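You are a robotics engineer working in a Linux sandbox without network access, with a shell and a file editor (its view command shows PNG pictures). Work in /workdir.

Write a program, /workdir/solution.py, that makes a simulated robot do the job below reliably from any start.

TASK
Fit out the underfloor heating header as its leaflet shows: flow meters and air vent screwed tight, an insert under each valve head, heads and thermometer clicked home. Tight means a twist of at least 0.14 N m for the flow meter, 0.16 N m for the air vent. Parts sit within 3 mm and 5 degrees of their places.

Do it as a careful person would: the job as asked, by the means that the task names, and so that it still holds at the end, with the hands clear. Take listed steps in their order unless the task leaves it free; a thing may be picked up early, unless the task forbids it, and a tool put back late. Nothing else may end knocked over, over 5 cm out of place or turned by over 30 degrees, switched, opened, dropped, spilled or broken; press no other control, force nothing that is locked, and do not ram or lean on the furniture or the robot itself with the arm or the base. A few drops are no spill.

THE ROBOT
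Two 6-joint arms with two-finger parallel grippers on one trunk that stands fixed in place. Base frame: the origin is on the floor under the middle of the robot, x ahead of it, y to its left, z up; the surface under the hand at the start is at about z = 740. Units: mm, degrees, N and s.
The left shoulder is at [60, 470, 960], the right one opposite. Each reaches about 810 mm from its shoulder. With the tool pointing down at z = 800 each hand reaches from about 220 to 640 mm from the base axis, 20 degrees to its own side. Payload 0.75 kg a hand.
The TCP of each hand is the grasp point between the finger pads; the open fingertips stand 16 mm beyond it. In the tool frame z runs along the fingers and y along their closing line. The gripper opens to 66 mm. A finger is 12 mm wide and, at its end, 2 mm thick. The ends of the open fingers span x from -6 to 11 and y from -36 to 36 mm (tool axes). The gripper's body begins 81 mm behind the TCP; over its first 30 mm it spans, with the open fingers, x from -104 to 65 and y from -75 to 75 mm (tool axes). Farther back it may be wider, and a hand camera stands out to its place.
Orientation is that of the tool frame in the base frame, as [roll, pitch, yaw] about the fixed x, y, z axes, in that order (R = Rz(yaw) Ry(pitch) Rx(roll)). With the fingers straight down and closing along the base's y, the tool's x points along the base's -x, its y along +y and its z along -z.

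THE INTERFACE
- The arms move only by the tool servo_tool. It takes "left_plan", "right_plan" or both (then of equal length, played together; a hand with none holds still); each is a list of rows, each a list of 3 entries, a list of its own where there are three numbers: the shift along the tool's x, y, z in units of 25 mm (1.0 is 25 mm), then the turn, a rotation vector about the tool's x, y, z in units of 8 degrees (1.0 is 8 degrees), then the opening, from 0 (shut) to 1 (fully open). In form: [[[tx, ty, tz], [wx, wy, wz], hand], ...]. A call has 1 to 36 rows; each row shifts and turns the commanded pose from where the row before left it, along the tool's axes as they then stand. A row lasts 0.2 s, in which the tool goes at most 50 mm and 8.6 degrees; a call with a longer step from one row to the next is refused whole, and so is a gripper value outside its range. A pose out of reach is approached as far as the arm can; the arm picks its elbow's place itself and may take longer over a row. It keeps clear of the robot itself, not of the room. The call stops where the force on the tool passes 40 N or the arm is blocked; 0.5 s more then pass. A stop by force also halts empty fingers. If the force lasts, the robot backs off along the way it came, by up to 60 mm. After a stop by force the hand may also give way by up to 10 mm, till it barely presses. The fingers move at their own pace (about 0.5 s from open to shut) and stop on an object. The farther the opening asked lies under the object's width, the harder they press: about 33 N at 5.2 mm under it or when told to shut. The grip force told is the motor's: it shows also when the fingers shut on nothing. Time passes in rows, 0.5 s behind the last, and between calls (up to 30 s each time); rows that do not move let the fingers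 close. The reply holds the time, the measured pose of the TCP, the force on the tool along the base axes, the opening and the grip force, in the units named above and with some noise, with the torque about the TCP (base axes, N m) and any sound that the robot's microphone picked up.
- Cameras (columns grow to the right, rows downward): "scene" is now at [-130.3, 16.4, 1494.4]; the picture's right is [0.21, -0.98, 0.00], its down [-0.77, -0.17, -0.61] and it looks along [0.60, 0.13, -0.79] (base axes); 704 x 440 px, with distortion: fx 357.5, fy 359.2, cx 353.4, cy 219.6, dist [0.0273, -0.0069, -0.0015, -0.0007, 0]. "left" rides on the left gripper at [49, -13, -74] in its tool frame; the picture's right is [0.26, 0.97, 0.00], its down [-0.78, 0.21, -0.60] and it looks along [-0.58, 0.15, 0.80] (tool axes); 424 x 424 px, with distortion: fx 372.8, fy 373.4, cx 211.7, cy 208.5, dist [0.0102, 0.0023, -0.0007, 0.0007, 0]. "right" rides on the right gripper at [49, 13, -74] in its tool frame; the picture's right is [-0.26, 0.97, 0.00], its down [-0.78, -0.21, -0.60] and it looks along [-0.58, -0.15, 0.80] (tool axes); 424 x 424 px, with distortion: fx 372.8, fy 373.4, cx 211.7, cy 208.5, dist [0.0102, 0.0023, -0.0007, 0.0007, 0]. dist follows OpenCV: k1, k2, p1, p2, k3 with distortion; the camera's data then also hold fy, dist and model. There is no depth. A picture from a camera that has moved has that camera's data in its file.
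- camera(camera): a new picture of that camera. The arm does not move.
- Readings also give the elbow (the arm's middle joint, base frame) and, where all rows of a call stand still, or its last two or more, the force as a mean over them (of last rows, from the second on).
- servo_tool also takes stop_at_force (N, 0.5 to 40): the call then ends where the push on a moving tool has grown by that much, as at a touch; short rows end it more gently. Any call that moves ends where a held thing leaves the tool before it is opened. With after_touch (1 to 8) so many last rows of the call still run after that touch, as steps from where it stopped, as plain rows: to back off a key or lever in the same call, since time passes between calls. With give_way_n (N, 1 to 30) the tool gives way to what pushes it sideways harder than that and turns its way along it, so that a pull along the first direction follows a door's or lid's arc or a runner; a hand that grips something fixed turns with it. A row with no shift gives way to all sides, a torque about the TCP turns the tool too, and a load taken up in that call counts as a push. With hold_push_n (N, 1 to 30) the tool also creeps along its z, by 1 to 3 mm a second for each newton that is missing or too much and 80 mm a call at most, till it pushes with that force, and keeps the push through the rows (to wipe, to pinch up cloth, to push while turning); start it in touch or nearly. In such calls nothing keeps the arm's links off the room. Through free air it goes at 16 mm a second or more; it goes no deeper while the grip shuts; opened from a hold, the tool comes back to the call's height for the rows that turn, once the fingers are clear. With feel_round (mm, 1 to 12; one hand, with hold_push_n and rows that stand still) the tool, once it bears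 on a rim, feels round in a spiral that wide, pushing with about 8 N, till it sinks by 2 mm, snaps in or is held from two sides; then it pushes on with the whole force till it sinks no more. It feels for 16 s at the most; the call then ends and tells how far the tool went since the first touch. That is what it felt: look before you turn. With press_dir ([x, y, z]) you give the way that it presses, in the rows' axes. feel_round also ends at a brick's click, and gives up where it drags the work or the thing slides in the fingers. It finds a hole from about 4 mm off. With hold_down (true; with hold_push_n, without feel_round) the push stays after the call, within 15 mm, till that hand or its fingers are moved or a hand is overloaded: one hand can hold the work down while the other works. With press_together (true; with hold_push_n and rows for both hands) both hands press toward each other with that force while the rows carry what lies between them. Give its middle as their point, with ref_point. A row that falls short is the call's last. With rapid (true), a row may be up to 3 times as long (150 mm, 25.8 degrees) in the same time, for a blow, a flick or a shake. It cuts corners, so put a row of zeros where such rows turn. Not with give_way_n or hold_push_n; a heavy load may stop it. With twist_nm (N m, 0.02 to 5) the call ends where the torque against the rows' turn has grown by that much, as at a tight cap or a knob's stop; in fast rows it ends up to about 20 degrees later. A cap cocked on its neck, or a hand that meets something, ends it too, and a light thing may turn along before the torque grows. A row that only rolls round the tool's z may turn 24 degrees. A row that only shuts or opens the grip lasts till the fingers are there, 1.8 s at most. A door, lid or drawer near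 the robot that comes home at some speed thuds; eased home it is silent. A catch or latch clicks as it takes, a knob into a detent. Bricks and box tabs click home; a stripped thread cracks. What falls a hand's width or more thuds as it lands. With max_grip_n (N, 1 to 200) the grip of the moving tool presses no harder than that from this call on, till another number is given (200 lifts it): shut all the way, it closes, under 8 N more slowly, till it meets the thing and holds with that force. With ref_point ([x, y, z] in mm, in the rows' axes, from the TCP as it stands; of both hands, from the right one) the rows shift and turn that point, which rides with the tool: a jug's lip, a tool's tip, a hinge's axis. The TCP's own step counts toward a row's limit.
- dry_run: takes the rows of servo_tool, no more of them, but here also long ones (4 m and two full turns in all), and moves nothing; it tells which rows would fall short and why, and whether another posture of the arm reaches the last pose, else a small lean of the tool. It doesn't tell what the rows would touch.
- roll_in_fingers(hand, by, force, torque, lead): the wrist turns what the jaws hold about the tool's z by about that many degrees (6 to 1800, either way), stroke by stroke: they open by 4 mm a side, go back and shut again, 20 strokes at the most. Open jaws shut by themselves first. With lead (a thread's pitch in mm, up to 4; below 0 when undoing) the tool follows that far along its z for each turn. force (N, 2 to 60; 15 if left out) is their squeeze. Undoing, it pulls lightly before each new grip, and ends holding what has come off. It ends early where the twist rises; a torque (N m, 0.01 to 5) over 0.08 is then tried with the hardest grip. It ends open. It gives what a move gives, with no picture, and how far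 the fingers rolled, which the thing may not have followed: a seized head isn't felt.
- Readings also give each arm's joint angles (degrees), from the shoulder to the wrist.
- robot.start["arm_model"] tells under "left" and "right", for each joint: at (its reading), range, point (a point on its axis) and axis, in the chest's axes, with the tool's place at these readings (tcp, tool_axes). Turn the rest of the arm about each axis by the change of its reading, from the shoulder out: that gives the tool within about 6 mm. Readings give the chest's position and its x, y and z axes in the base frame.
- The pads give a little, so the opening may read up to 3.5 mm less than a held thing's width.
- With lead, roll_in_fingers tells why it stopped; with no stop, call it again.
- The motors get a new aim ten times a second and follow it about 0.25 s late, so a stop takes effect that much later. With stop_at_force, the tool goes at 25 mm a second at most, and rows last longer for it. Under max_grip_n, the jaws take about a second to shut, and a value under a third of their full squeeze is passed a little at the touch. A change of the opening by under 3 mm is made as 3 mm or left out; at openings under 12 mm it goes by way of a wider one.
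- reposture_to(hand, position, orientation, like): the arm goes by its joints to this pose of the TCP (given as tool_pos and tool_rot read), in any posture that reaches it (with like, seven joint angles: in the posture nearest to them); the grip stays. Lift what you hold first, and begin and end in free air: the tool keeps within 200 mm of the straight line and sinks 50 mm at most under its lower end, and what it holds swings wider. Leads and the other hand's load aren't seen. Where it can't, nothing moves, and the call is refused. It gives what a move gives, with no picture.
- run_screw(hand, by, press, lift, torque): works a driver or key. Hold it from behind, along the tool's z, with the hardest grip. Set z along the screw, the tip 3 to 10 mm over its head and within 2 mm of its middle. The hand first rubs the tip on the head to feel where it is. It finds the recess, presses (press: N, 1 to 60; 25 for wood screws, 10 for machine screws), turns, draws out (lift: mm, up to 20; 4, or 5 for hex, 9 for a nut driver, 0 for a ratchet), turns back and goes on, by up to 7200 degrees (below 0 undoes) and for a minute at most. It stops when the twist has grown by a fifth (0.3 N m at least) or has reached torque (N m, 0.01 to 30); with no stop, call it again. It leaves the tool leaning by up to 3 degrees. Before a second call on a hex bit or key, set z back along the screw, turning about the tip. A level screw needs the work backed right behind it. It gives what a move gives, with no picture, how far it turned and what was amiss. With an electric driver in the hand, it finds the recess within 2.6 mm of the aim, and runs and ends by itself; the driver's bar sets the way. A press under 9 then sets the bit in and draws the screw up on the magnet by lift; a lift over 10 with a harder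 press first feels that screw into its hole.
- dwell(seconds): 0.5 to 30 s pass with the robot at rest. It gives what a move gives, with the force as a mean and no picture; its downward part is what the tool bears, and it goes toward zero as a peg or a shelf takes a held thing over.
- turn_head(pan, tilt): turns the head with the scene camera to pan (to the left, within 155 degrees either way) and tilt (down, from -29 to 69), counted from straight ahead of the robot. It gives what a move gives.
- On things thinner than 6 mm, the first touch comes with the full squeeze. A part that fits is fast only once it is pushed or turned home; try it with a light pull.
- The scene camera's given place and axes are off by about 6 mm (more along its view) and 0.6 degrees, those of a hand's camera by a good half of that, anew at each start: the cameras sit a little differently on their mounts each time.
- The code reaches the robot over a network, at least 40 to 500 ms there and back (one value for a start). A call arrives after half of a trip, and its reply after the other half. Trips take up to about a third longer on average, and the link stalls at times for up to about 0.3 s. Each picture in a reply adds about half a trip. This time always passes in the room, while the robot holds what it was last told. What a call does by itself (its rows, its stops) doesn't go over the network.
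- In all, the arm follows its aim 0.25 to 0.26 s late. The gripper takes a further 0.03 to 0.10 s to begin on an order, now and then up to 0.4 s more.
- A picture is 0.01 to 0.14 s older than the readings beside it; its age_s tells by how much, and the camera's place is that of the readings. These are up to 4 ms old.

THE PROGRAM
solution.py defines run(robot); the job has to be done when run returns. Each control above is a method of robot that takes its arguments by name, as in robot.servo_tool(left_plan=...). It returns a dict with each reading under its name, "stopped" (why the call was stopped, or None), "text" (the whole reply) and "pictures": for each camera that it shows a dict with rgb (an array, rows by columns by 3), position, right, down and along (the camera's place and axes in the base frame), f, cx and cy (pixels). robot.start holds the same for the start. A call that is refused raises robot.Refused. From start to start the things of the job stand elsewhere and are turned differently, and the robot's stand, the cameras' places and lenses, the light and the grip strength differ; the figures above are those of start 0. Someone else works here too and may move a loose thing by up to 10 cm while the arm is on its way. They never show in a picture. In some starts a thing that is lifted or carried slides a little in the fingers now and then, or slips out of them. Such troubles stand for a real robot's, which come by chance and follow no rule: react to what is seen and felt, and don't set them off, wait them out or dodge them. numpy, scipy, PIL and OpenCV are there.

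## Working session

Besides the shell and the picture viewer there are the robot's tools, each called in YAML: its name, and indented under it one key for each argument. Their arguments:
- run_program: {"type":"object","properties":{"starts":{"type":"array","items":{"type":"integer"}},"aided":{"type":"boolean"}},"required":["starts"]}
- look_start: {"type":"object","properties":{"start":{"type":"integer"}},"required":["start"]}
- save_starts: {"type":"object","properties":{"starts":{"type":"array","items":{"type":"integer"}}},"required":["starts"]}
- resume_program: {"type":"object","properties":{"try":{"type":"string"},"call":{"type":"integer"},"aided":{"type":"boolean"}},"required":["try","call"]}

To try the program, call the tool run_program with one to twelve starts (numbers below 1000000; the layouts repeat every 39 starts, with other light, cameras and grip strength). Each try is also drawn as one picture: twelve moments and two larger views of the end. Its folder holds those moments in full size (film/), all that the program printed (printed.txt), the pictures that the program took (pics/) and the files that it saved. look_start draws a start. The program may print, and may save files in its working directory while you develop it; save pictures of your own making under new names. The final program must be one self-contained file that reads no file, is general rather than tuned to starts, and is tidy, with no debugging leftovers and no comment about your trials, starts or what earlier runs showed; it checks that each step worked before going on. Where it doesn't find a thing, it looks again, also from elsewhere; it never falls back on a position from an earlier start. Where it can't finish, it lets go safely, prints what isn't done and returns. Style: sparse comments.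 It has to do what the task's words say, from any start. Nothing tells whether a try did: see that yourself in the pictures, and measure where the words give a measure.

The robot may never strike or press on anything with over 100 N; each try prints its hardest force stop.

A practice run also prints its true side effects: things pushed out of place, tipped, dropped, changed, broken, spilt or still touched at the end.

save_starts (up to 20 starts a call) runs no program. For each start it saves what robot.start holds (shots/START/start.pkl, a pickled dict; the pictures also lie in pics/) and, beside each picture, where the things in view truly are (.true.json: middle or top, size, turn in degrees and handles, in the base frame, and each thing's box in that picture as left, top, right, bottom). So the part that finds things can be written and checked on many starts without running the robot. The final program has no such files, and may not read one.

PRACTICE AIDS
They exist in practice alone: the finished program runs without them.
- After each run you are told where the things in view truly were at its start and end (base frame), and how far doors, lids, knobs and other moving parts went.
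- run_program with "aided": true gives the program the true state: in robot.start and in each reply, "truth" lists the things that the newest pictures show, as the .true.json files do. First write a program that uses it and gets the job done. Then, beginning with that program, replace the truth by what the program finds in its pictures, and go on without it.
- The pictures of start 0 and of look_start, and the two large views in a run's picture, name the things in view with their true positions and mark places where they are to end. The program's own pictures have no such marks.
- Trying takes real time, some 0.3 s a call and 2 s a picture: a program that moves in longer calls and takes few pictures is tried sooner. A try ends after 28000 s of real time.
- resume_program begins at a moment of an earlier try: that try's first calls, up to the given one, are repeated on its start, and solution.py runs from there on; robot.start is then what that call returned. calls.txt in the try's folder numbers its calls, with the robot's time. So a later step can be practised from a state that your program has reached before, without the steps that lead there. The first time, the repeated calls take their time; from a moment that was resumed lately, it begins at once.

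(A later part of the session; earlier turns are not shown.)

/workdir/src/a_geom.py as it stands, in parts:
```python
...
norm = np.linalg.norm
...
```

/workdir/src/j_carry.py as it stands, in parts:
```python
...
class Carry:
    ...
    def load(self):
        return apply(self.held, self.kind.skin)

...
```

View /workdir/runs/028_start4/film.png

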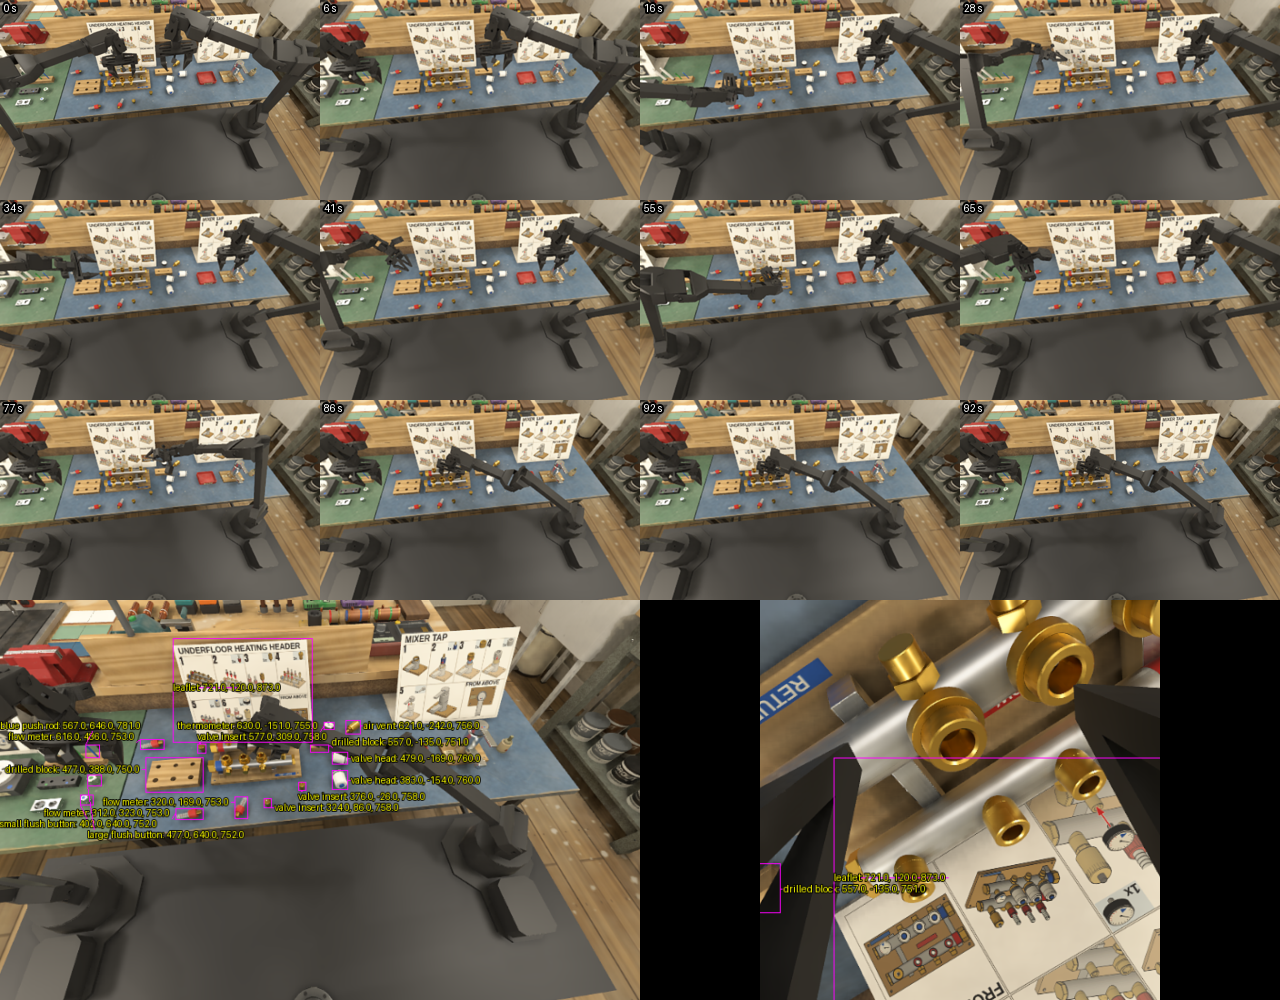

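```bash
cd /workdir && cat > tmp/x_esc.py <<'E'
def run(robot):
    def show(t,r): print(t,r['t'],r['right_tool_pos'],r['right_joint angles'],r['right_ft_force'],r['stopped'])
    r=robot.start; show('start',r)
    p,o,j=r['right_tool_pos'],r['right_tool_rot'],r['right_joint angles']
    for k in range(3):
        try:
            r=robot.reposture_to(hand='right',position=[p[0]-25,p[1]-40,p[2]+20],orientation=o,like=j); show('in',r)
            r=robot.reposture_to(hand='right',position=[p[0]+2+2*k,p[1]+3+3*k,p[2]+15],orientation=o,like=j); show('out',r)
        except robot.Refused as e: print('refused',e)
    r=robot.reposture_to(hand='right',position=[p[0]-25,p[1]-40,p[2]+20],orientation=o,like=j); show('in',r)
    print(r['text'][-400:])
E
cp tmp/x_esc.py solution.py
```

```text
(no output)
```

resume_program:
  try: "028_start4"
  call: 28

```text
start 4: the program ran to its end; ended at 100 s after 7 calls; force stops 2, the hardest at 40 N; side effects: none; picture: runs/029_start4/film.png
truly, at the start (base frame, mm): valve insert middle [577.0, 309.0, 758.0], turned -144.0 degrees; valve insert middle [376.0, -26.0, 758.0], turned 19.0 degrees; valve insert middle [324.0, 86.0, 758.0], turned -104.0 degrees; flow meter middle [312.0, 323.0, 753.0], turned 97.0 degrees; valve head middle [383.0, -154.0, 760.0], turned 6.0 degrees; flow meter middle [320.0, 169.0, 753.0], turned -21.0 degrees; valve head middle [479.0, -169.0, 760.0], turned -108.0 degrees; flow meter middle [616.0, 486.0, 753.0], turned 102.0 degrees; valve head middle [514.0, -266.0, 760.0], turned -90.0 degrees; air vent middle [621.0, -242.0, 756.0], turned 128.0 degrees; thermometer middle [630.0, -151.0, 755.0], turned 88.0 degrees; drilled block middle [557.0, -135.0,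 751.0], turned -90.0 degrees; drilled block middle [477.0, 388.0, 750.0], turned -90.0 degrees; leaflet middle [721.0, 120.0, 873.0], turned -90.0 degrees
truly, at the end (base frame, mm): valve insert middle [577.0, 309.0, 758.0], turned -144.0 degrees; valve insert middle [376.0, -26.0, 758.0], turned 19.0 degrees; valve insert middle [324.0, 86.0, 758.0], turned -104.0 degrees; flow meter middle [312.0, 323.0, 753.0], turned 97.0 degrees; valve head middle [383.0, -154.0, 760.0], turned 6.0 degrees; flow meter middle [320.0, 169.0, 753.0], turned -21.0 degrees; valve head middle [479.0, -169.0, 760.0], turned -108.0 degrees; flow meter middle [616.0, 486.0, 753.0], turned 102.0 degrees; valve head middle [514.0, -266.0, 760.0], turned -90.0 degrees; thermometer middle [630.0, -151.0, 755.0], turned 88.0 degrees; drilled block middle [557.0, -135.0, 751.0], turned -90.0 degrees; leaflet middle [721.0, 120.0, 873.0], turned -90.0 degrees; drilled block middle [477.0, 388.0, 750.0], turned -90.0 degrees; small flush button middle [402.0, 640.0, 752.0], turned -90.0 degrees; large flush button middle [477.0, 640.0, 752.0], turned -90.0 degrees; blue push rod middle [567.0, 646.0, 781.0], turned -90.0 degrees
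start 91.5 [421.5, 101.9, 878.9] [58.7, 59.6, 0.0, 30.7, -3.7, 63.7, 69.4] [-11.7, -18.6, -3.8] stopped in row 4 (right hand): the force on the tool passed its limit at 40 N (the readings are from after the stop); the commanded pose is now the measured one
in 93.0 [393.8, 59.5, 866.1] [58.8, 46.1, 0.0, 58.4, -3.9, 52.6, 70.2] [15.0, 26.8, -3.4] None
out 94.5 [423.3, 101.2, 883.1] [58.4, 62.6, 0.0, 23.8, -3.2, 68.9, 68.8] [-16.9, -28.5, -1.4] None
in 96.0 [393.5, 60.2, 867.3] [58.8, 46.2, 0.0, 58.1, -3.7, 52.7, 70.0] [15.3, 26.5, -2.8] None
out 97.6 [424.4, 104.2, 882.9] [58.5, 66.3, 0.0, 16.4, -3.1, 72.5, 68.6] [-9.0, -14.9, 1.2] None
in 99.3 [393.5, 59.7, 866.7] [58.8, 46.1, 0.0, 58.3, -4.0, 52.6, 70.2] [15.3, 26.2, -2.1] None
refused it found no way there; nothing moved
in 100.2 [392.8, 58.7, 865.0] [58.8, 46.1, 0.0, 58.7, -4.0, 52.5, 70.2] [15.9, 27.0, -2.9] None
8, 11.2, 168.4]
right_ft_force: [15.9, 27.0, -2.9]
right_wrist_torque: [-0.3, 0.3, -0.06]
right_grip_width: 65.9
right_gripper_force: 0.0
right_joint angles: [58.8, 46.1, 0.0, 58.7, -4.0, 52.5, 70.2]
right_elbow: [193.1, -250.0, 1125.0]
chest position: [0.0, 0.0, 960.1]
chest axes: [[1.0, 0.0, 0.0], [0.0, 1.0, 0.0], [0.0, 0.0, 1.0]]
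head pan, tilt: [-6.7, 57.6]
stops so far: 2, the hardest at 40 N
```

```bash
cd /workdir && export OMP_NUM_THREADS=1 OPENBLAS_NUM_THREADS=1 && python3 tmp/sm.py 028_start5 028_start6 028_start8 028_start11 028_start13 028_start14 028_start29 | cut -c1-200; grep stroke runs/028_start29/log.txt | awk '{printf "%s ", $4}' ; echo; grep stroke runs/026_start15/log.txt | awk '{printf "%s ", $4}'
```

```text
028_start5
  20 calibrated left 7 [-0.3 0.3 0.0 -0.7 3.3 -3.7] [450.2 -76.5 739.4 0.0 0.0 0.3]
  37 calibrated right 7 [1.8 0.3 -0.3 -2.9 -0.2 -3.7] [452.9 -75.8 740.1 0.0 0.0 0.8]
  1068 END t 2716.30 cpu 178.68
  72 mete2 pk1 pt0 pr1 ps0 st18 0.61 [-0.1 -0.1 -0.0] tilt 0.29 rise 0.30 
  198 mete1 pk2 pt1 pr1 ps0 st18 0.45 [-0.2 0.2 -0.1] tilt 0.11 rise 0.22 
  345 mete0 pk1 pt0 pr1 ps0 st18 0.45 [-0.3 -0.2 0.1] tilt 0.36 rise 0.28 
  473 vent0 pk1 pt0 pr1 ps0 st15 0.42 [-0.1 -0.2 0.1] tilt 0.29 rise 0.26 
  586 inse2 pk1 pt0 pr1 ps1 st0 0.44 [0.0 -0.0 -0.1] tilt 0.58  
  653 inse1 pk1 pt0 pr1 ps1 st0 0.45 [0.0 0.0 -0.2] tilt 0.50  
  723 inse0 pk1 pt0 pr1 ps1 st0 0.31 [0.0 -0.0 0.0] tilt 0.74  
  792 head0 pk1 pt0 pr1 ps1 st0 0.58 [-0.0 -0.0 0.3] tilt 0.31  845 snap
  853 head1 pk1 pt0 pr1 ps1 st0 0.65 [-0.2 -0.1 -0.2] tilt 0.49  913 snap
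  921 head2 pk2 pt1 pr1 ps1 st0 0.63 [-0.0 -0.5 0.3] tilt 0.69  1000 snap
  1008 ther0 pk1 pt0 pr1 ps1 st0 0.68 [0.1 0.4 -0.2] tilt 0.26 spin -0.27  1021 slid 0.46 [-2.4 0.5 3.3 -4.8 -0.7 0.1]; 1059 snap
  true: hea z837 t0 hea z837 t0 hea z837 t0 ins z822 t0 ins z822 t0 ins z822 t0 met z844 t0 met z844 t0 met z844 t0 the z821 t1 y-91 ven z844 t0
028_start6
  18 calibrated left 7 [-0.9 0.1 -0.1 3.7 -1.0 -3.6] [508.0 14.7 738.3 0.0 0.0 -0.5]
  36 calibrated right 7 [0.3 0.1 -0.4 -1.1 -0.9 3.8] [511.6 18.9 740.3 0.0 0.0 -0.0]
  1083 END t 2589.40 cpu 110.92
  62 mete2 pk1 pt0 pr1 ps0 st23 0.54 [0.1 -0.2 0.3] tilt 0.14 rise 0.59 147S4 ; 183S4 
  217 mete1 pk1 pt0 pr1 ps0 st16 0.48 [-0.3 -0.0 -0.1] tilt 0.15 rise 0.29 269S17 
  339 mete0 pk1 pt0 pr1 ps0 st18 0.50 [-0.3 -0.2 -0.1] tilt 0.04 rise 0.19 
  468 vent0 pk1 pt0 pr1 ps0 st15 0.35 [-0.0 -0.3 0.4] tilt 0.49 rise 0.46 
  581 inse2 pk1 pt0 pr1 ps1 st0 0.48 [-0.0 -0.1 -0.1] tilt 0.47  
  650 inse1 pk1 pt0 pr4 ps1 st0 0.46 [-0.0 -0.1 -0.1] tilt 0.90  
  767 inse0 pk1 pt0 pr1 ps1 st0 0.43 [0.0 0.0 -0.1] tilt 0.51  
  830 head0 pk1 pt0 pr1 ps1 st0 0.55 [-0.2 -0.1 0.6] tilt 0.53  834 search3; 894 snap
  902 head1 pk1 pt0 pr1 ps1 st0 0.57 [-0.3 -0.1 0.6] tilt 0.33  954 snap
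  962 head2 pk1 pt0 pr1 ps1 st0 0.61 [-0.4 -0.3 0.1] tilt 0.36  1017 snap
  1025 ther0 pk1 pt0 pr1 ps1 st0 0.59 [0.4 0.2 -0.6] tilt 0.60 spin -0.12  1074 snap
  true: hea z837 t0 hea z837 t0 hea z837 t0 ins z822 t0 ins z822 t0 ins z822 t0 met z844 t0 met z844 t0 met z844 t0 the z821 t0 y-90 ven z844 t0
028_start8
  20 calibrated left 7 [-0.6 -0.3 0.4 2.1 0.3 -1.2] [503.9 -32.4 739.3 0.0 0.0 -0.1]
  37 calibrated right 7 [-0.2 0.3 -0.9 1.8 -0.5 -0.3] [510.2 -26.0 740.6 0.0 0.0 0.5]
  1071 END t 2575.30 cpu 133.47
  66 mete2 pk1 pt0 pr2 ps0 st17 0.58 [-0.0 -0.4 0.4] tilt 0.24 rise 0.41 126S15 ; 166S17 
  207 mete1 pk1 pt0 pr1 ps0 st18 0.48 [-0.3 0.0 -0.1] tilt 0.34 rise 0.37 
  334 mete0 pk1 pt0 pr1 ps0 st16 0.50 [-0.4 -0.1 0.1] tilt 0.36 rise 0.35 386S7 
  452 vent0 pk2 pt1 pr1 ps0 st18 0.37 [-0.0 -0.4 0.1] tilt 0.11 rise 0.43 
  606 inse2 pk1 pt0 pr1 ps1 st0 0.42 [0.1 -0.0 -0.2] tilt 0.46  
  676 inse1 pk1 pt0 pr1 ps1 st0 0.44 [0.0 0.0 -0.2] tilt 0.83  
  745 inse0 pk1 pt0 pr1 ps1 st0 0.35 [0.1 0.0 0.3] tilt 0.98  
  810 head0 pk1 pt0 pr1 ps1 st0 0.66 [-0.2 0.2 0.5] tilt 0.35  844 slid 0.65 [-2.5 0.0 -3.2 -0.1 -4.1 -0.0]; 863 snap
  871 head1 pk1 pt0 pr1 ps1 st0 0.58 [-0.5 -0.1 0.8] tilt 0.15  886 slid 0.70 [2.3 0.0 -9.5 -0.1 2.8 0.0]; 926 snap
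  933 head2 pk1 pt0 pr1 ps1 st0 0.63 [-0.3 -0.3 0.3] tilt 0.42  988 snap
  996 ther0 pk1 pt0 pr1 ps1 st1 0.60 [0.4 0.3 -0.4] tilt 0.44 spin -0.64  1062 snap
  true: hea z837 t0 hea z837 t0 hea z837 t0 ins z822 t0 ins z822 t0 ins z822 t0 met z844 t0 met z844 t0 met z844 t0 the z821 t0 y-91 ven z844 t0
028_start11
  18 calibrated left 7 [1.3 0.4 -0.4 -3.5 -0.9 -2.8] [510.8 -79.2 740.6 0.0 0.0 -0.1]
  35 calibrated right 7 [0.7 -0.1 -0.0 -1.9 -0.9 -1.2] [510.1 -80.2 740.5 0.0 0.0 -0.1]
  1158 END t 2617.60 cpu 145.22
  59 mete2 pk1 pt0 pr1 ps0 st18 0.55 [0.0 -0.3 0.1] tilt 0.20 rise 0.27 
  185 mete1 pk1 pt0 pr1 ps0 st35 0.49 [-0.2 0.2 -0.1] tilt 0.13 rise 0.42 260S14 ; 268S10 ; 304S8 ; 316S7 ; 328S9 ; 338S18 ; 354S15 
  402 mete0 pk2 pt1 pr1 ps0 st17 0.45 [-0.2 0.1 0.2] tilt 0.24 rise 0.21 499S19 ; 533S11 
  553 vent0 pk1 pt0 pr1 ps0 st21 0.40 [0.0 0.1 -0.2] tilt 0.21 rise 0.31 
  695 inse2 pk1 pt0 pr2 ps1 st0 0.38 [-0.0 -0.0 -0.5] tilt 0.60  770S9 ; 771S8 
  777 inse1 pk1 pt0 pr1 ps1 st0 0.31 [-0.0 -0.0 0.1] tilt 0.48  
  843 inse0 pk1 pt0 pr1 ps1 st0 0.32 [-0.1 -0.0 0.0] tilt 0.56  901S9 
  907 head0 pk1 pt0 pr1 ps1 st0 0.49 [-0.1 -0.0 -0.0] tilt 0.07  962 snap
  970 head1 pk1 pt0 pr1 ps1 st0 0.61 [-0.1 -0.1 0.9] tilt 2.31  1028 snap
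  1036 head2 pk1 pt0 pr1 ps1 st0 0.59 [-0.2 -0.1 0.6] tilt 0.39  1089 snap
  1097 ther0 pk1 pt0 pr1 ps1 st0 0.67 [0.3 0.4 -0.5] tilt 0.54 spin -0.07  1149 snap
  true: hea z837 t0 hea z838 t2 hea z837 t0 ins z822 t0 ins z822 t0 ins z822 t0 met z844 t0 met z844 t0 met z844 t0 the z821 t0 y-91 ven z844 t0
028_start13
  18 calibrated left 7 [0.8 0.1 -0.0 -3.0 0.6 3.6] [506.3 23.3 740.1 0.0 0.0 0.1]
  34 calibrated right 7 [-0.4 0.0 -0.6 1.3 2.4 -0.8] [503.2 20.8 741.2 0.0 0.0 -0.3]
  1103 END t 2394.90 cpu 143.22
  61 mete2 pk1 pt0 pr1 ps0 st19 0.56 [0.0 -0.4 0.3] tilt 0.26 rise 0.42 150S9 
  198 mete1 pk1 pt0 pr1 ps0 st18 0.49 [-0.4 -0.3 0.0] tilt 0.37 rise 0.29 204 search3
  339 mete0 pk2 pt1 pr1 ps0 st15 0.48 [-0.3 -0.1 0.1] tilt 0.38 rise 0.30 
  473 vent0 pk1 pt0 pr1 ps0 st18 0.40 [0.0 -0.2 -0.1] tilt 0.23 rise 0.28 
  598 inse2 pk1 pt0 pr1 ps1 st0 0.39 [-0.0 0.0 -0.4] tilt 0.50  659S7 
  665 inse1 pk1 pt0 pr1 ps1 st0 0.43 [0.1 -0.1 0.1] tilt 1.13  665 search10
  757 inse0 pk1 pt0 pr1 ps1 st0 0.41 [-0.0 -0.0 0.5] tilt 0.32  761 search3; 772 search3; 782 search3; 809 slid 0.38 [0.3 0.2 -0.4 0.1 0.0 0.0]
  854 head0 pk1 pt0 pr1 ps1 st0 0.59 [0.1 -0.1 0.6] tilt 0.92  910 snap
  918 head1 pk1 pt0 pr1 ps1 st0 0.60 [-0.1 -0.2 0.1] tilt 0.19  970 snap
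  978 head2 pk1 pt0 pr1 ps1 st0 0.61 [-0.1 -0.3 0.2] tilt 0.21  1034 snap
  1042 ther0 pk1 pt0 pr1 ps1 st0 0.67 [-0.1 0.4 -0.1] tilt 0.69 spin 0.45  1093 snap
  true: hea z837 t0 hea z837 t0 hea z837 t0 ins z822 t0 ins z822 t1 ins z822 t0 met z844 t0 met z844 t0 met z844 t0 the z821 t0 y-90 ven z844 t0
028_start14
  20 calibrated left 7 [-0.2 -0.0 -0.4 0.7 -0.2 1.4] [510.3 20.0 740.9 0.0 0.0 0.2]
  38 calibrated right 7 [-0.9 -0.2 0.3 2.4 -0.8 2.8] [510.1 20.2 740.4 0.0 0.0 0.0]
  1086 END t 2608.10 cpu 120.44
  68 mete2 pk1 pt0 pr1 ps0 st18 0.60 [-0.2 -0.2 0.1] tilt 0.14 rise 0.24 
  200 mete1 pk1 pt0 pr1 ps0 st18 0.47 [-0.3 -0.2 -0.2] tilt 0.25 rise 0.36 205 search3
  335 mete0 pk1 pt0 pr1 ps0 st15 0.48 [-0.3 -0.2 -0.0] tilt 0.17 rise 0.25 
  447 vent0 pk1 pt0 pr1 ps0 st18 0.38 [0.0 -0.1 0.0] tilt 0.30 rise 0.45 
  574 inse2 pk1 pt0 pr1 ps1 st0 0.44 [0.1 -0.0 0.1] tilt 1.22  642S3 
  648 inse1 pk1 pt0 pr1 ps1 st0 0.45 [0.1 0.1 -0.4] tilt 0.37  
  715 inse0 pk1 pt0 pr1 ps1 st0 0.36 [0.0 0.1 0.0] tilt 0.96  718 search3; 726 search12
  824 head0 pk1 pt0 pr1 ps1 st0 0.62 [0.2 0.1 -0.0] tilt 0.54  878 snap; 881S3 
  887 head1 pk1 pt0 pr1 ps1 st0 0.53 [-0.5 -0.4 -0.1] tilt 0.50  945 snap
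  953 head2 pk1 pt0 pr1 ps1 st0 0.65 [-0.2 -0.2 0.1] tilt 0.55  966 slid 0.74 [-3.9 0.4 0.3 -0.6 0.4 0.0]; 1009 snap
  1017 ther0 pk1 pt0 pr1 ps1 st0 0.68 [0.3 0.4 -0.5] tilt 0.66 spin 0.11  1076 snap; 1078S3 
  true: hea z837 t0 hea z837 t0 hea z837 t0 ins z822 t0 ins z822 t0 ins z822 t0 met z844 t0 met z844 t0 met z844 t0 the z821 t0 y-90 ven z844 t0
028_start29
  18 calibrated left 7 [-0.0 -0.1 0.5 -0.4 0.7 2.7] [602.9 -29.0 738.4 0.0 0.0 -0.1]
  36 calibrated right 7 [1.8 0.4 -0.1 -2.9 -2.6 4.0] [609.6 -22.6 738.5 0.0 0.0 0.7]
  1336 END t 2980.00 cpu 90.63
  69 mete1 pk1 pt0 pr1 ps0 st58 0.47 [-0.1 0.0 -0.2] tilt 0.44 rise 0.50 114S7 ; 142S7 ; 151S13 ; 157S13 ; 169S3 ; 175S11 ; 183S6 ; 227S12 ; 241S12 ; 261S7 ; 311S9 ; 321S14 ; 343S12 
  391 mete2 pk1 pt0 pr1 ps0 st26 0.61 [-0.0 -0.2 -0.1] tilt 0.17 rise 0.34 467S4 ; 509S12 
  553 mete0 pk1 pt0 pr1 ps0 st32 0.49 [-0.3 0.1 0.1] tilt 0.32 rise 0.40 632S3 ; 692S3 
  740 vent0 pk1 pt0 pr1 ps0 st24 0.50 [0.1 -0.2 -0.2] tilt 0.18 rise 0.15 
  897 inse2 pk1 pt0 pr1 ps1 st0 0.30 [-0.0 0.0 -0.2] tilt 0.70  
  961 inse1 pk1 pt0 pr1 ps1 st0 0.41 [-0.0 -0.0 0.1] tilt 0.90  
  1023 inse0 pk1 pt0 pr1 ps1 st0 0.33 [-0.0 -0.0 -0.0] tilt 0.55  
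  1088 head0 pk1 pt0 pr1 ps1 st0 0.55 [-0.1 -0.4 0.3] tilt 0.45  1141 snap
  1149 head1 pk1 pt0 pr1 ps1 st0 0.59 [-0.0 -0.3 0.5] tilt 0.65  1200 snap
  1208 head2 pk1 pt0 pr1 ps1 st0 0.63 [-0.0 -0.1 0.2] tilt 0.86  1265 snap
  1273 ther0 pk1 pt0 pr1 ps1 st0 0.62 [0.3 0.2 -0.4] tilt 0.80 spin -0.08  1327 snap
  true: hea z837 t1 hea z837 t0 hea z837 t0 ins z822 t0 ins z822 t0 ins z822 t0 met z844 t0 met z844 t0 met z844 t0 the z821 t0 y-91 ven z844 t0
28.00 10.91 28.21 28.07 27.90 28.10 28.16 8.94 18.48 19.15 27.14 1.27 16.35 7.43 27.57 27.61 28.29 27.49 27.63 27.33 27.54 28.13 27.37 16.34 28.68 27.93 17.80 28.60 28.28 28.44 9.65 27.78 27.83 28.11 28.04 27.84 27.84 28.26 28.80 28.17 27.39 12.23 28.75 20.37 27.63 27.31 27.00 28.05 16.05 28.29 28.70 28.29 28.29 28.27 28.56 28.20 28.21 28.54 28.74 52.00 52.04 52.02 51.65 52.15 51.87 52.49 51.71 2.59 52.17 51.39 51.52 51.23 51.64 51.88 51.52 51.49 23.38 51.36 52.09 51.96 51.96 51.31 52.07 51.77 51.53 51.56 48.00 47.72 48.46 48.47 48.92 48.30 48.06 47.93 48.43 2.10 46.79 47.77 47.45 47.71 47.01 47.53 46.80 46.66 46.50 47.62 47.17 47.36 1.31 47.68 48.36 47.12 47.20 47.17 46.85 47.80 46.60 47.11 47.58 76.00 76.09 76.37 75.95 76.05 76.26 75.39 76.07 75.70 75.90 76.19 75.69 76.45 76.41 75.32 76.49 75.73 75.79 75.44 75.58 75.32 76.08 75.42 76.10 75.73 
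48.00 47.86 47.66 47.44 0.98 46.72 47.83 30.37 47.49 47.56 47.77 47.68 47.62 47.86 31.83 47.85 1.87 46.79 47.27 47.66 46.83 17.30 46.79 46.78 47.61 21.82 15.51 15.18 47.00 46.84 47.47 47.23 46.87 2.12 46.78 45.94 47.03 46.66 46.81 46.91 46.50 46.77 46.01 46.59 20.00 20.28 19.49 20.12 20.18 19.68 20.01 1.64 20.16 14.34 7.17 19.62 19.52 19.76 14.13 15.71 19.62 19.69 19.73 19.95 14.08 19.91 13.54 19.99 20.13 20.02 20.41 19.41 19.99 20.38 20.46 20.57 20.05 20.37 20.25 19.68 13.34 20.03 4.80 19.75 14.18 20.22 14.32 19.79 19.52 13.31 19.36 19.75 13.52 12.69 20.08 14.02 19.37 19.57 19.53 19.29 13.32 20.19 2.35 19.80 19.13 19.15 12.61 19.53 19.51 19.76 19.32 20.03 19.82 19.28 19.26 20.13 19.64 19.21 19.95 19.35 19.75 19.74 19.79 19.85 48.00 48.13 27.87 47.37 48.44 48.53 48.53 48.17 48.28 48.73 48.12 27.47 48.45 48.17 48.08 47.93 48.00 48.48 47.71 49.05 48.05 48.39 47.67 48.24 47.23 47.31 47.35 46.95 47.04 46.93 46.78 47.64 47.11 72.00 71.66 72.26 72.17 71.49 72.17 72.38 72.12 72.04 72.39 72.13 72.29 71.90 72.55 72.77 71.51 71.56 71.43 72.16 71.62 72.21 
```

```bash
cd /workdir && awk '$1>=536 && $1<=585' runs/028_start7/log.txt | cut -c1-230; echo; awk '$1>=467 && $1<=505' runs/028_start12/log.txt | cut -c1-230; cat tmp/tt.py; cat tmp/crop.py
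```

```text
536 == air vent 0
536 @ begin t 1451.90 cpu 66.70
536  pick right [370.9 -195.7 754.6] slant 65 cost 2.77 0.00 open 14.00 False
540   follow air vent 0.75 -0.88 0.97 [0.4 0.3 -1.0]
540  pick right [371.4 -195.4 753.5] slant 62 cost 2.38 0.00 open 14.00 True
544   close 0.74 [0.2 -0.2 0.6] 0.19
546   at grip [-0.5 -0.5 -0.7 0.1 -0.1 -0.0]
548   shut 30.60 32.80
549 !! stopped in row 9 (right hand): the held thing left the tool; the commanded pose is now the measured one
549 TROUBLE the air vent is not in the hand 
549 == air vent 0
549 @ begin t 1484.40 cpu 70.92
550 survey 3 0.95
559   follow valve head 0.81 -0.94 1.00 [-0.1 -0.0 -0.7]
559   follow valve head 0.85 -0.93 0.94 [-0.0 -0.3 0.5]
559   follow valve head 0.86 -0.94 1.00 [-0.5 -0.5 1.5]
559   follow valve insert 0.85 -0.82 1.00 [-1.2 -0.2 -0.4]
559   new air vent 0.67 [368.8 -192.1 754.4] [0.9 0.5 -0.0]
559  pick right [368.8 -192.1 754.4] slant 65 cost 4.12 0.00 open 14.00 False
562   follow air vent 0.78 -0.88 0.95 [0.6 0.2 -1.3]
562  pick right [369.4 -191.9 753.1] slant 65 cost 4.45 0.00 open 14.00 True
566   close 0.77 [0.1 0.3 0.7] 0.88
569   at grip [0.3 0.3 0.4 -0.4 -0.0 0.2]
571   shut 30.80 32.20
573     in hand 0.71 slid [-1.1 -0.1 1.1 0.1 -0.6 -0.0] slant 64.60 w 30.80
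573   seat cost 0.01 0.00
573 @ held t 1536.70 cpu 78.19
575     in hand 0.66 slid [-0.1 0.1 0.0 -0.1 -0.2 0.0] slant 64.37 w 30.80
577     in hand 0.65 slid [0.0 0.0 -0.0 -0.0 -0.0 0.0] slant 64.34 w 30.80
577     header 0.00 [0.0 0.0 0.0 0.0 0.0 0.0]
577    over 26 [-0.8 0.8 26.8 0.2 -0.0 0.0]
579     in hand 0.64 slid [0.0 0.0 -0.0 -0.0 0.0 0.0] slant 64.37 w 30.80
579     header 0.70 [0.0 0.2 0.9 0.0 0.0 -0.0]
579    over 12 [-0.2 -0.3 10.3 -0.1 0.3 0.1]
580    nudged [0.2 -0.5 5.8 -0.1 0.3 -0.0]
581      F 0.00 off [0.8 -0.1 5.9] bias [-0.1 0.0 0.0] [2.0 0.4 4.6] 30.80
582      F 2.50 off [0.1 -0.7 0.8] bias [-0.2 0.0 0.0] [2.3 0.4 3.6] 30.80
583      F 2.50 off [-0.6 -0.8 -2.0] bias [-0.2 0.1 0.0] [1.8 1.1 5.2] 30.80
584      F 2.50 off [-0.4 -0.4 -2.5] bias [-0.1 0.2 0.0] [-4.8 -1.2 8.0] 30.80
585      F 5.00 off [-0.1 -0.5 -2.8] bias [-0.1 0.2 0.0] [-4.0 -1.1 9.0] 30.80

467 == air vent 0
467 @ begin t 1319.00 cpu 59.95
467  pick right [496.5 -412.7 754.1] slant 59 cost 2.15 0.01 open 14.00 False
472   follow air vent 0.63 -0.74 0.98 [0.0 -0.3 -1.1]
472  pick right [496.5 -413.1 753.1] slant 59 cost 1.59 0.01 open 14.00 True
476   close 0.68 [0.4 0.5 0.0] 0.04
478   at grip [-0.1 0.2 0.2 0.1 -0.2 -0.0]
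480   shut 30.80 32.10
481 !! stopped in row 8 (right hand): the held thing left the tool; the commanded pose is now the measured one
481 TROUBLE the air vent is not in the hand 
481 == air vent 0
481 @ begin t 1353.20 cpu 63.55
482 survey 3 1.00
490   follow valve head 0.56 -0.49 1.00 [-0.1 -1.1 0.8]
490   follow valve head 0.63 -0.46 0.92 [0.1 -1.3 -0.0]
490   new thermometer 0.75 [324.2 -393.0 760.4] [0.0 0.0 1.0]
490   new air vent 0.63 [474.3 -414.1 755.4] [0.7 0.7 -0.0]
490  pick right [474.3 -414.1 755.4] slant 56 cost 1.65 0.01 open 14.00 False
493   follow air vent 0.55 -0.65 0.98 [-0.1 0.2 -1.7]
493  pick right [474.1 -413.9 753.7] slant 56 cost 1.53 0.01 open 14.00 True
497   close 0.67 [-0.1 0.2 -0.6] 0.19
500   at grip [-0.2 -0.6 -0.7 0.0 0.4 -0.1]
502   shut 30.90 32.70
504     in hand 0.70 slid [-0.5 -0.6 0.6 0.1 -0.3 -0.0] slant 55.96 w 30.90
504   seat cost 0.01 0.00
504 @ held t 1395.00 cpu 68.56
import sys,pickle
run,name=sys.argv[1],sys.argv[2]; last={}
for n,k,a,r in pickle.load(open('/workdir/runs/%s/log.pkl'%run,'rb')):
    for t in r.get('truth') or []:
        if name in t['name'] and t['centre'][2]>815 and t['centre'][2]<852:
            key=round(t['centre'][1]/27); v=(t['centre'],t['tilt'],t['foot_top_z'],t['yaw'])
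            if last.get(key)!=v: print(n,*v); last[key]=v
exec(open('/workdir/tmp/vw.py').read())
def crop(v,P,r=70,s=4,bodies=(),others=(),text=''):
    uv=v.project(P).round().astype(int); x0,y0=np.clip(uv-r,0,424-2*r)
    im=canvas(v,s)
    for b in bodies:
        o=Outline(v,b,[x for x in list(bodies)+list(others) if x is not b],2.0); dots(im,o.uv,s,np.where(o.plain[:,None],(255,0,255),(0,255,0)))
    im=im[y0*s:(y0+2*r)*s,x0*s:(x0+2*r)*s][::-1,::-1].copy()
    cv2.putText(im,text,(3,16),0,.55,(255,255,0),1); return im
if sys.argv[0].endswith('crop.py'):
    a=sys.argv; opt=dict(x.split('=') for x in a[2:] if '=' in x); S=snaps(a[1]); ims=[]
    for n in [int(x) for x in a[2:] if '=' not in x]:
        _,tag,views,bodies,others=[x for x in S if x[0]==n][-1]; v=revive(a[1],views[0]); b=bodies[0]
        P=apply(b.T,b.kind.length*float(opt.get('z',.4))*EZ); r=int(opt.get('r',75)); s=int(opt.get('s',3))
        if opt.get('raw','1')=='1': ims.append(crop(v,P,r,s,text=str(n)))
        if opt.get('ov','1')=='1': ims.append(crop(v,P,r,s,bodies,others,'%d %s'%(n,tag)))
    sheet(ims,int(opt.get('c',4)))
```

```bash
cd /workdir && awk '$1>=650 && $1<=740' runs/028_start6/log.txt | grep -v "  F " | cut -c1-150; for s in 13 14 16; do echo "--- $s"; grep -E "new valve insert|survey|== valve insert|follow valve insert 0.[0-5]" runs/028_start$s/log.txt | cut -c1-150; done
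```

```text
650     header 0.43 [-0.1 0.1 -0.2 0.0 -0.0 0.1]
650    stands 0.48 [-0.0 -0.1 -0.1] tilt 0.47 spin -104.57
650 == valve insert 1
650 @ begin t 1814.80 cpu 67.32
650  pick left [589.0 190.6 764.5] slant 50 cost 3.17 1.67 open 14.00 False
654   follow valve insert 0.75 -0.79 1.00 [0.6 -0.4 -0.6]
654  pick left [589.6 190.2 763.9] slant 50 cost 2.50 1.67 open 14.00 True
658   close 0.73 [-0.0 -0.2 -0.1] 0.42
660   at grip [-0.5 0.2 -0.2 -0.2 0.0 -0.1]
662   shut 20.00 28.50
664     in hand 0.66 slid [-0.8 -0.5 0.6 -0.6 0.3 -0.0] slant 50.18 w 20.00
664   seat cost 3.61 0.52
664 @ held t 1847.20 cpu 72.56
667     in hand 0.66 slid [-0.2 0.0 0.0 0.0 0.0 -0.0] slant 50.19 w 20.00
669     in hand 0.66 slid [-0.1 -0.0 0.1 0.1 0.1 -0.0] slant 50.27 w 19.80
669     header 0.45 [0.2 0.1 0.2 -0.1 0.1 0.0]
669    over 26 [-0.3 -0.2 26.5 -0.2 -0.2 -0.1]
671     in hand 0.60 slid [-0.1 -0.0 0.0 0.0 -0.2 -0.0] slant 50.05 w 19.80
671     header 0.37 [-0.1 0.0 0.4 -0.1 0.1 -0.0]
671    over 12 [1.3 0.4 11.6 -0.2 -0.0 0.2]
672    nudged [-0.7 -0.0 5.4 0.0 0.2 -0.3]
682     in hand 0.59 slid [-0.4 -0.2 0.8 3.3 0.6 -0.0] slant 50.65 w 19.60
682    set [0.6 0.1 -3.0 0.5 -3.0 -0.4]
686     in hand 0.63 slid [-0.2 -0.0 -0.2 0.3 -3.9 -0.0] slant 46.73 w 19.60
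686     header 0.45 [0.3 -0.0 0.3 -0.1 0.2 0.0]
686    over 26 [2.4 -2.2 27.1 -4.1 -0.7 0.4]
688     in hand 0.66 slid [-0.3 -0.1 0.1 0.1 -0.4 -0.0] slant 46.28 w 19.60
688     header 0.35 [-0.2 0.1 0.5 -0.2 0.1 -0.0]
688    over 12 [-0.2 0.3 12.2 -0.2 0.0 0.2]
689    nudged [0.1 -0.0 7.3 -0.0 -0.2 0.4]
690    nudged [-0.1 -1.3 4.0 -0.1 -0.1 -0.1]
698     in hand 0.58 slid [-0.1 -0.1 0.3 1.2 0.3 0.0] slant 46.55 w 19.40
698    set [0.4 -0.3 -2.7 0.1 -0.5 0.2]
702     in hand 0.60 slid [-0.1 -0.0 -0.1 0.2 -1.7 -0.0] slant 44.88 w 19.40
702     header 0.39 [0.2 0.4 -0.0 -0.1 0.1 -0.1]
702    over 26 [2.0 -0.5 26.5 -1.5 -0.4 0.8]
704     in hand 0.65 slid [-0.1 0.0 0.1 -0.1 -0.2 -0.0] slant 44.66 w 19.40
704     header 0.35 [-0.1 -0.0 0.4 -0.1 0.1 0.1]
704    over 12 [1.1 -0.5 11.5 -0.4 0.0 -0.4]
705    nudged [0.6 0.5 6.7 0.1 0.1 -0.3]
706    nudged [1.0 -0.2 3.8 0.1 0.1 -0.3]
714     in hand 0.59 slid [-0.2 -0.1 0.4 1.6 0.0 0.0] slant 44.68 w 19.10
714    set [1.1 -0.3 -2.4 -0.3 -1.4 -0.1]
718     in hand 0.62 slid [-0.2 -0.1 0.0 0.7 -2.0 -0.0] slant 42.68 w 18.90
718     header 0.35 [-0.2 0.3 0.1 -0.1 0.0 -0.1]
718    over 26 [1.2 -0.6 25.8 -1.9 -1.0 0.4]
720     in hand 0.65 slid [-0.1 0.1 0.0 -0.1 -0.3 -0.0] slant 42.36 w 18.90
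720     header 0.34 [-0.1 -0.0 0.4 -0.1 0.1 0.1]
720    over 12 [-0.0 -0.7 13.7 -0.8 0.7 0.0]
721    nudged [-1.3 -0.4 8.3 -0.6 0.3 -0.6]
722    nudged [-2.6 1.2 2.9 0.1 0.2 -1.1]
723    nudged [-1.6 0.2 1.6 0.2 0.2 -0.9]
729     in hand 0.66 slid [-0.2 -0.1 0.2 0.7 0.3 0.0] slant 42.67 w 18.90
729    set [0.0 0.3 -4.0 0.2 -1.0 0.2]
736     header 0.41 [0.2 -0.0 0.2 -0.2 0.1 0.1]
736    stands 0.56 [-0.0 0.0 12.4] tilt 1.16 spin -104.13
736 @ placed t 1959.30 cpu 75.02
736   press left slant 38.00
739     header 0.39 [-0.0 -0.0 0.3 -0.1 -0.0 -0.1]
739    stands 0.56 [-0.0 -0.1 12.6] tilt 1.17 spin -104.07
--- 13
34 survey 12 0.96
61   new valve insert 0.87 [380.8 281.3 764.8] [0.0 0.0 1.0]
61   new valve insert 0.74 [340.0 163.5 764.6] [0.0 -0.0 1.0]
204 survey 3 0.99
343   follow valve insert 0.52 -0.83 1.00 [0.3 -0.1 -0.6]
598 == valve insert 2
665 == valve insert 1
665 survey 10 0.94
691   new valve insert 0.78 [380.0 281.2 763.3] [0.0 0.0 1.0]
691   new valve insert 0.71 [485.3 185.1 763.5] [-0.0 0.0 1.0]
757 == valve insert 0
761   follow valve insert 0.48 -0.48 1.00 [0.5 -1.4 -0.0]
761   new valve insert 0.52 [486.0 182.5 763.1] [-0.0 0.0 1.0]
761 survey 3 0.91
772   follow valve insert 0.52 -0.44 1.00 [0.7 -2.4 0.5]
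772   new valve insert 0.54 [486.2 182.0 763.1] [-0.0 0.0 1.0]
772 survey 3 0.92
782   follow valve insert 0.47 -0.41 1.00 [0.0 -1.6 0.5]
782 survey 3 0.91
789   new valve insert 0.76 [486.7 185.5 764.5] [-0.1 0.0 1.0]
--- 14
38 survey 12 0.96
68   new valve insert 0.80 [324.3 34.5 763.6] [0.0 -0.0 1.0]
68   new valve insert 0.72 [391.9 222.1 764.6] [-0.0 0.0 1.0]
205 survey 3 1.00
211   new valve insert 0.79 [591.0 262.8 762.6] [-0.0 -0.0 1.0]
574 == valve insert 2
648 == valve insert 1
653   new valve insert 0.67 [327.9 6.6 751.9] [0.5 0.8 0.2]
715 == valve insert 0
718 survey 3 0.94
726 survey 12 0.97
756   new valve insert 0.58 [599.7 307.1 752.7] [0.2 1.0 0.2]
--- 16
38 survey 11 0.95
64   new valve insert 0.74 [646.4 320.2 765.3] [-0.0 0.0 1.0]
564 == valve insert 2
570   new valve insert 0.60 [675.9 328.0 752.4] [-0.3 -0.9 0.2]
637 == valve insert 1
642 survey 3 1.00
651 survey 12 0.96
680   new valve insert 0.80 [386.7 294.1 764.0] [-0.0 0.0 1.0]
680   new valve insert 0.72 [350.9 146.7 764.0] [0.0 0.0 1.0]
748 == valve insert 0
752   new valve insert 0.73 [367.5 160.2 753.4] [-0.2 -1.0 0.1]
1078 survey 1 1.00
```

```bash
cd /workdir && cat > tmp/mv.py <<'E'
import sys,pickle,glob,numpy as np
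# lists true moves of loose things that were not in the hand
for a in sys.argv[1:]:
  for run in sorted(glob.glob('/workdir/runs/%s*'%a)):
    known=[]; out=[]
    for n,k,_,r in pickle.load(open(run+'/log.pkl','rb')):
        for t in r.get('truth') or []:
            if t['name'] in('flow meter','air vent','valve insert','valve head','thermometer') and t['centre'][2]<790:
                c=np.array(t['centre']); m=[x for x in known if x['name']==t['name'] and np.linalg.norm(x['c']-c)<4]
                if m: m[0]['last']=n; m[0]['c']=c
                else: known.append(dict(name=t['name'],c=c,first=n,last=n,tilt=t['tilt']))
    print(run.split('/')[-1])
    for x in known:
        if x['first']>75:
            prev=[y for y in known if y['name']==x['name'] and y['last']<x['first']]
            if not prev: continue
            y=min(prev,key=lambda y:np.linalg.norm(y['c']-x['c']))
            d=np.linalg.norm(y['c']-x['c'])
            if d<110: print('  ',x['name'],y['last'],'->',x['first'],'d %.0f'%d,'tilt',y['tilt'],x['tilt'],x['c'])
E
python3 tmp/mv.py 028 026
```

```text
028_start10
   flow meter 195 -> 196 d 11 tilt 90 90 [320. 150. 753.]
   flow meter 197 -> 198 d 8 tilt 90 90 [327. 146. 753.]
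   flow meter 195 -> 353 d 15 tilt 90 89 [318. 167. 763.]
   flow meter 353 -> 354 d 10 tilt 89 90 [318. 167. 753.]
   air vent 485 -> 486 d 97 tilt 90 90 [383. -27. 756.]
   air vent 514 -> 515 d 9 tilt 90 91 [ 373. -243.  756.]
028_start11
   flow meter 70 -> 421 d 69 tilt 90 90 [316. 193. 761.]
   flow meter 421 -> 422 d 10 tilt 90 90 [320. 189. 753.]
028_start12
   air vent 480 -> 481 d 23 tilt 90 90 [ 468. -412.  756.]
   valve head 906 -> 907 d 10 tilt 90 90 [ 316. -172.  760.]
028_start13
   flow meter 201 -> 202 d 109 tilt 90 90 [645. 342. 753.]
   flow meter 357 -> 358 d 10 tilt 90 90 [363. 231. 753.]
   flow meter 359 -> 360 d 8 tilt 90 90 [356. 235. 753.]
028_start14
   flow meter 202 -> 203 d 56 tilt 90 90 [298. 239. 753.]
   valve insert 369 -> 370 d 42 tilt 0 80 [598. 302. 751.]
028_start16
028_start29
028_start4
028_start5
   flow meter 84 -> 216 d 100 tilt 90 90 [298. 130. 763.]
   flow meter 216 -> 217 d 10 tilt 90 90 [295. 131. 753.]
   valve head 938 -> 939 d 11 tilt 90 90 [ 378. -316.  760.]
028_start6
028_start7
   flow meter 81 -> 400 d 44 tilt 90 90 [318. 130. 764.]
   flow meter 400 -> 401 d 11 tilt 90 90 [318. 129. 753.]
   flow meter 402 -> 403 d 6 tilt 90 90 [313. 132. 753.]
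028_start8
   air vent 470 -> 471 d 11 tilt 91 90 [ 339. -153.  756.]
   air vent 472 -> 473 d 9 tilt 90 90 [ 331. -158.  756.]
026_start15
   flow meter 313 -> 314 d 88 tilt 90 90 [465. 347. 753.]
   flow meter 75 -> 748 d 32 tilt 90 90 [406. 102. 764.]
   flow meter 748 -> 749 d 11 tilt 90 90 [406. 103. 753.]
   flow meter 750 -> 751 d 6 tilt 90 90 [401. 106. 753.]
026_start24
   flow meter 77 -> 369 d 52 tilt 90 90 [465.  90. 753.]
   flow meter 368 -> 394 d 42 tilt 90 90 [404.  71. 765.]
   flow meter 368 -> 395 d 35 tilt 90 90 [404.  76. 754.]
   valve insert 867 -> 936 d 81 tilt 0 1 [414.  62. 768.]
   valve insert 936 -> 937 d 10 tilt 1 1 [413.  61. 758.]
026_start3
   flow meter 360 -> 361 d 11 tilt 90 90 [353. 315. 753.]
   flow meter 360 -> 363 d 12 tilt 90 90 [346. 319. 753.]
   valve head 831 -> 997 d 57 tilt 89 90 [ 370. -196.  771.]
   valve head 997 -> 998 d 11 tilt 90 90 [ 369. -196.  760.]
   valve head 997 -> 1000 d 11 tilt 90 90 [ 367. -196.  760.]
026_start9
   flow meter 211 -> 216 d 25 tilt 90 90 [526. 373. 764.]
   flow meter 216 -> 217 d 11 tilt 90 90 [528. 371. 753.]
   flow meter 218 -> 219 d 7 tilt 90 90 [522. 367. 753.]
   valve head 821 -> 963 d 57 tilt 89 90 [ 325. -206.  770.]
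   valve head 963 -> 964 d 11 tilt 90 90 [ 321. -208.  760.]
```

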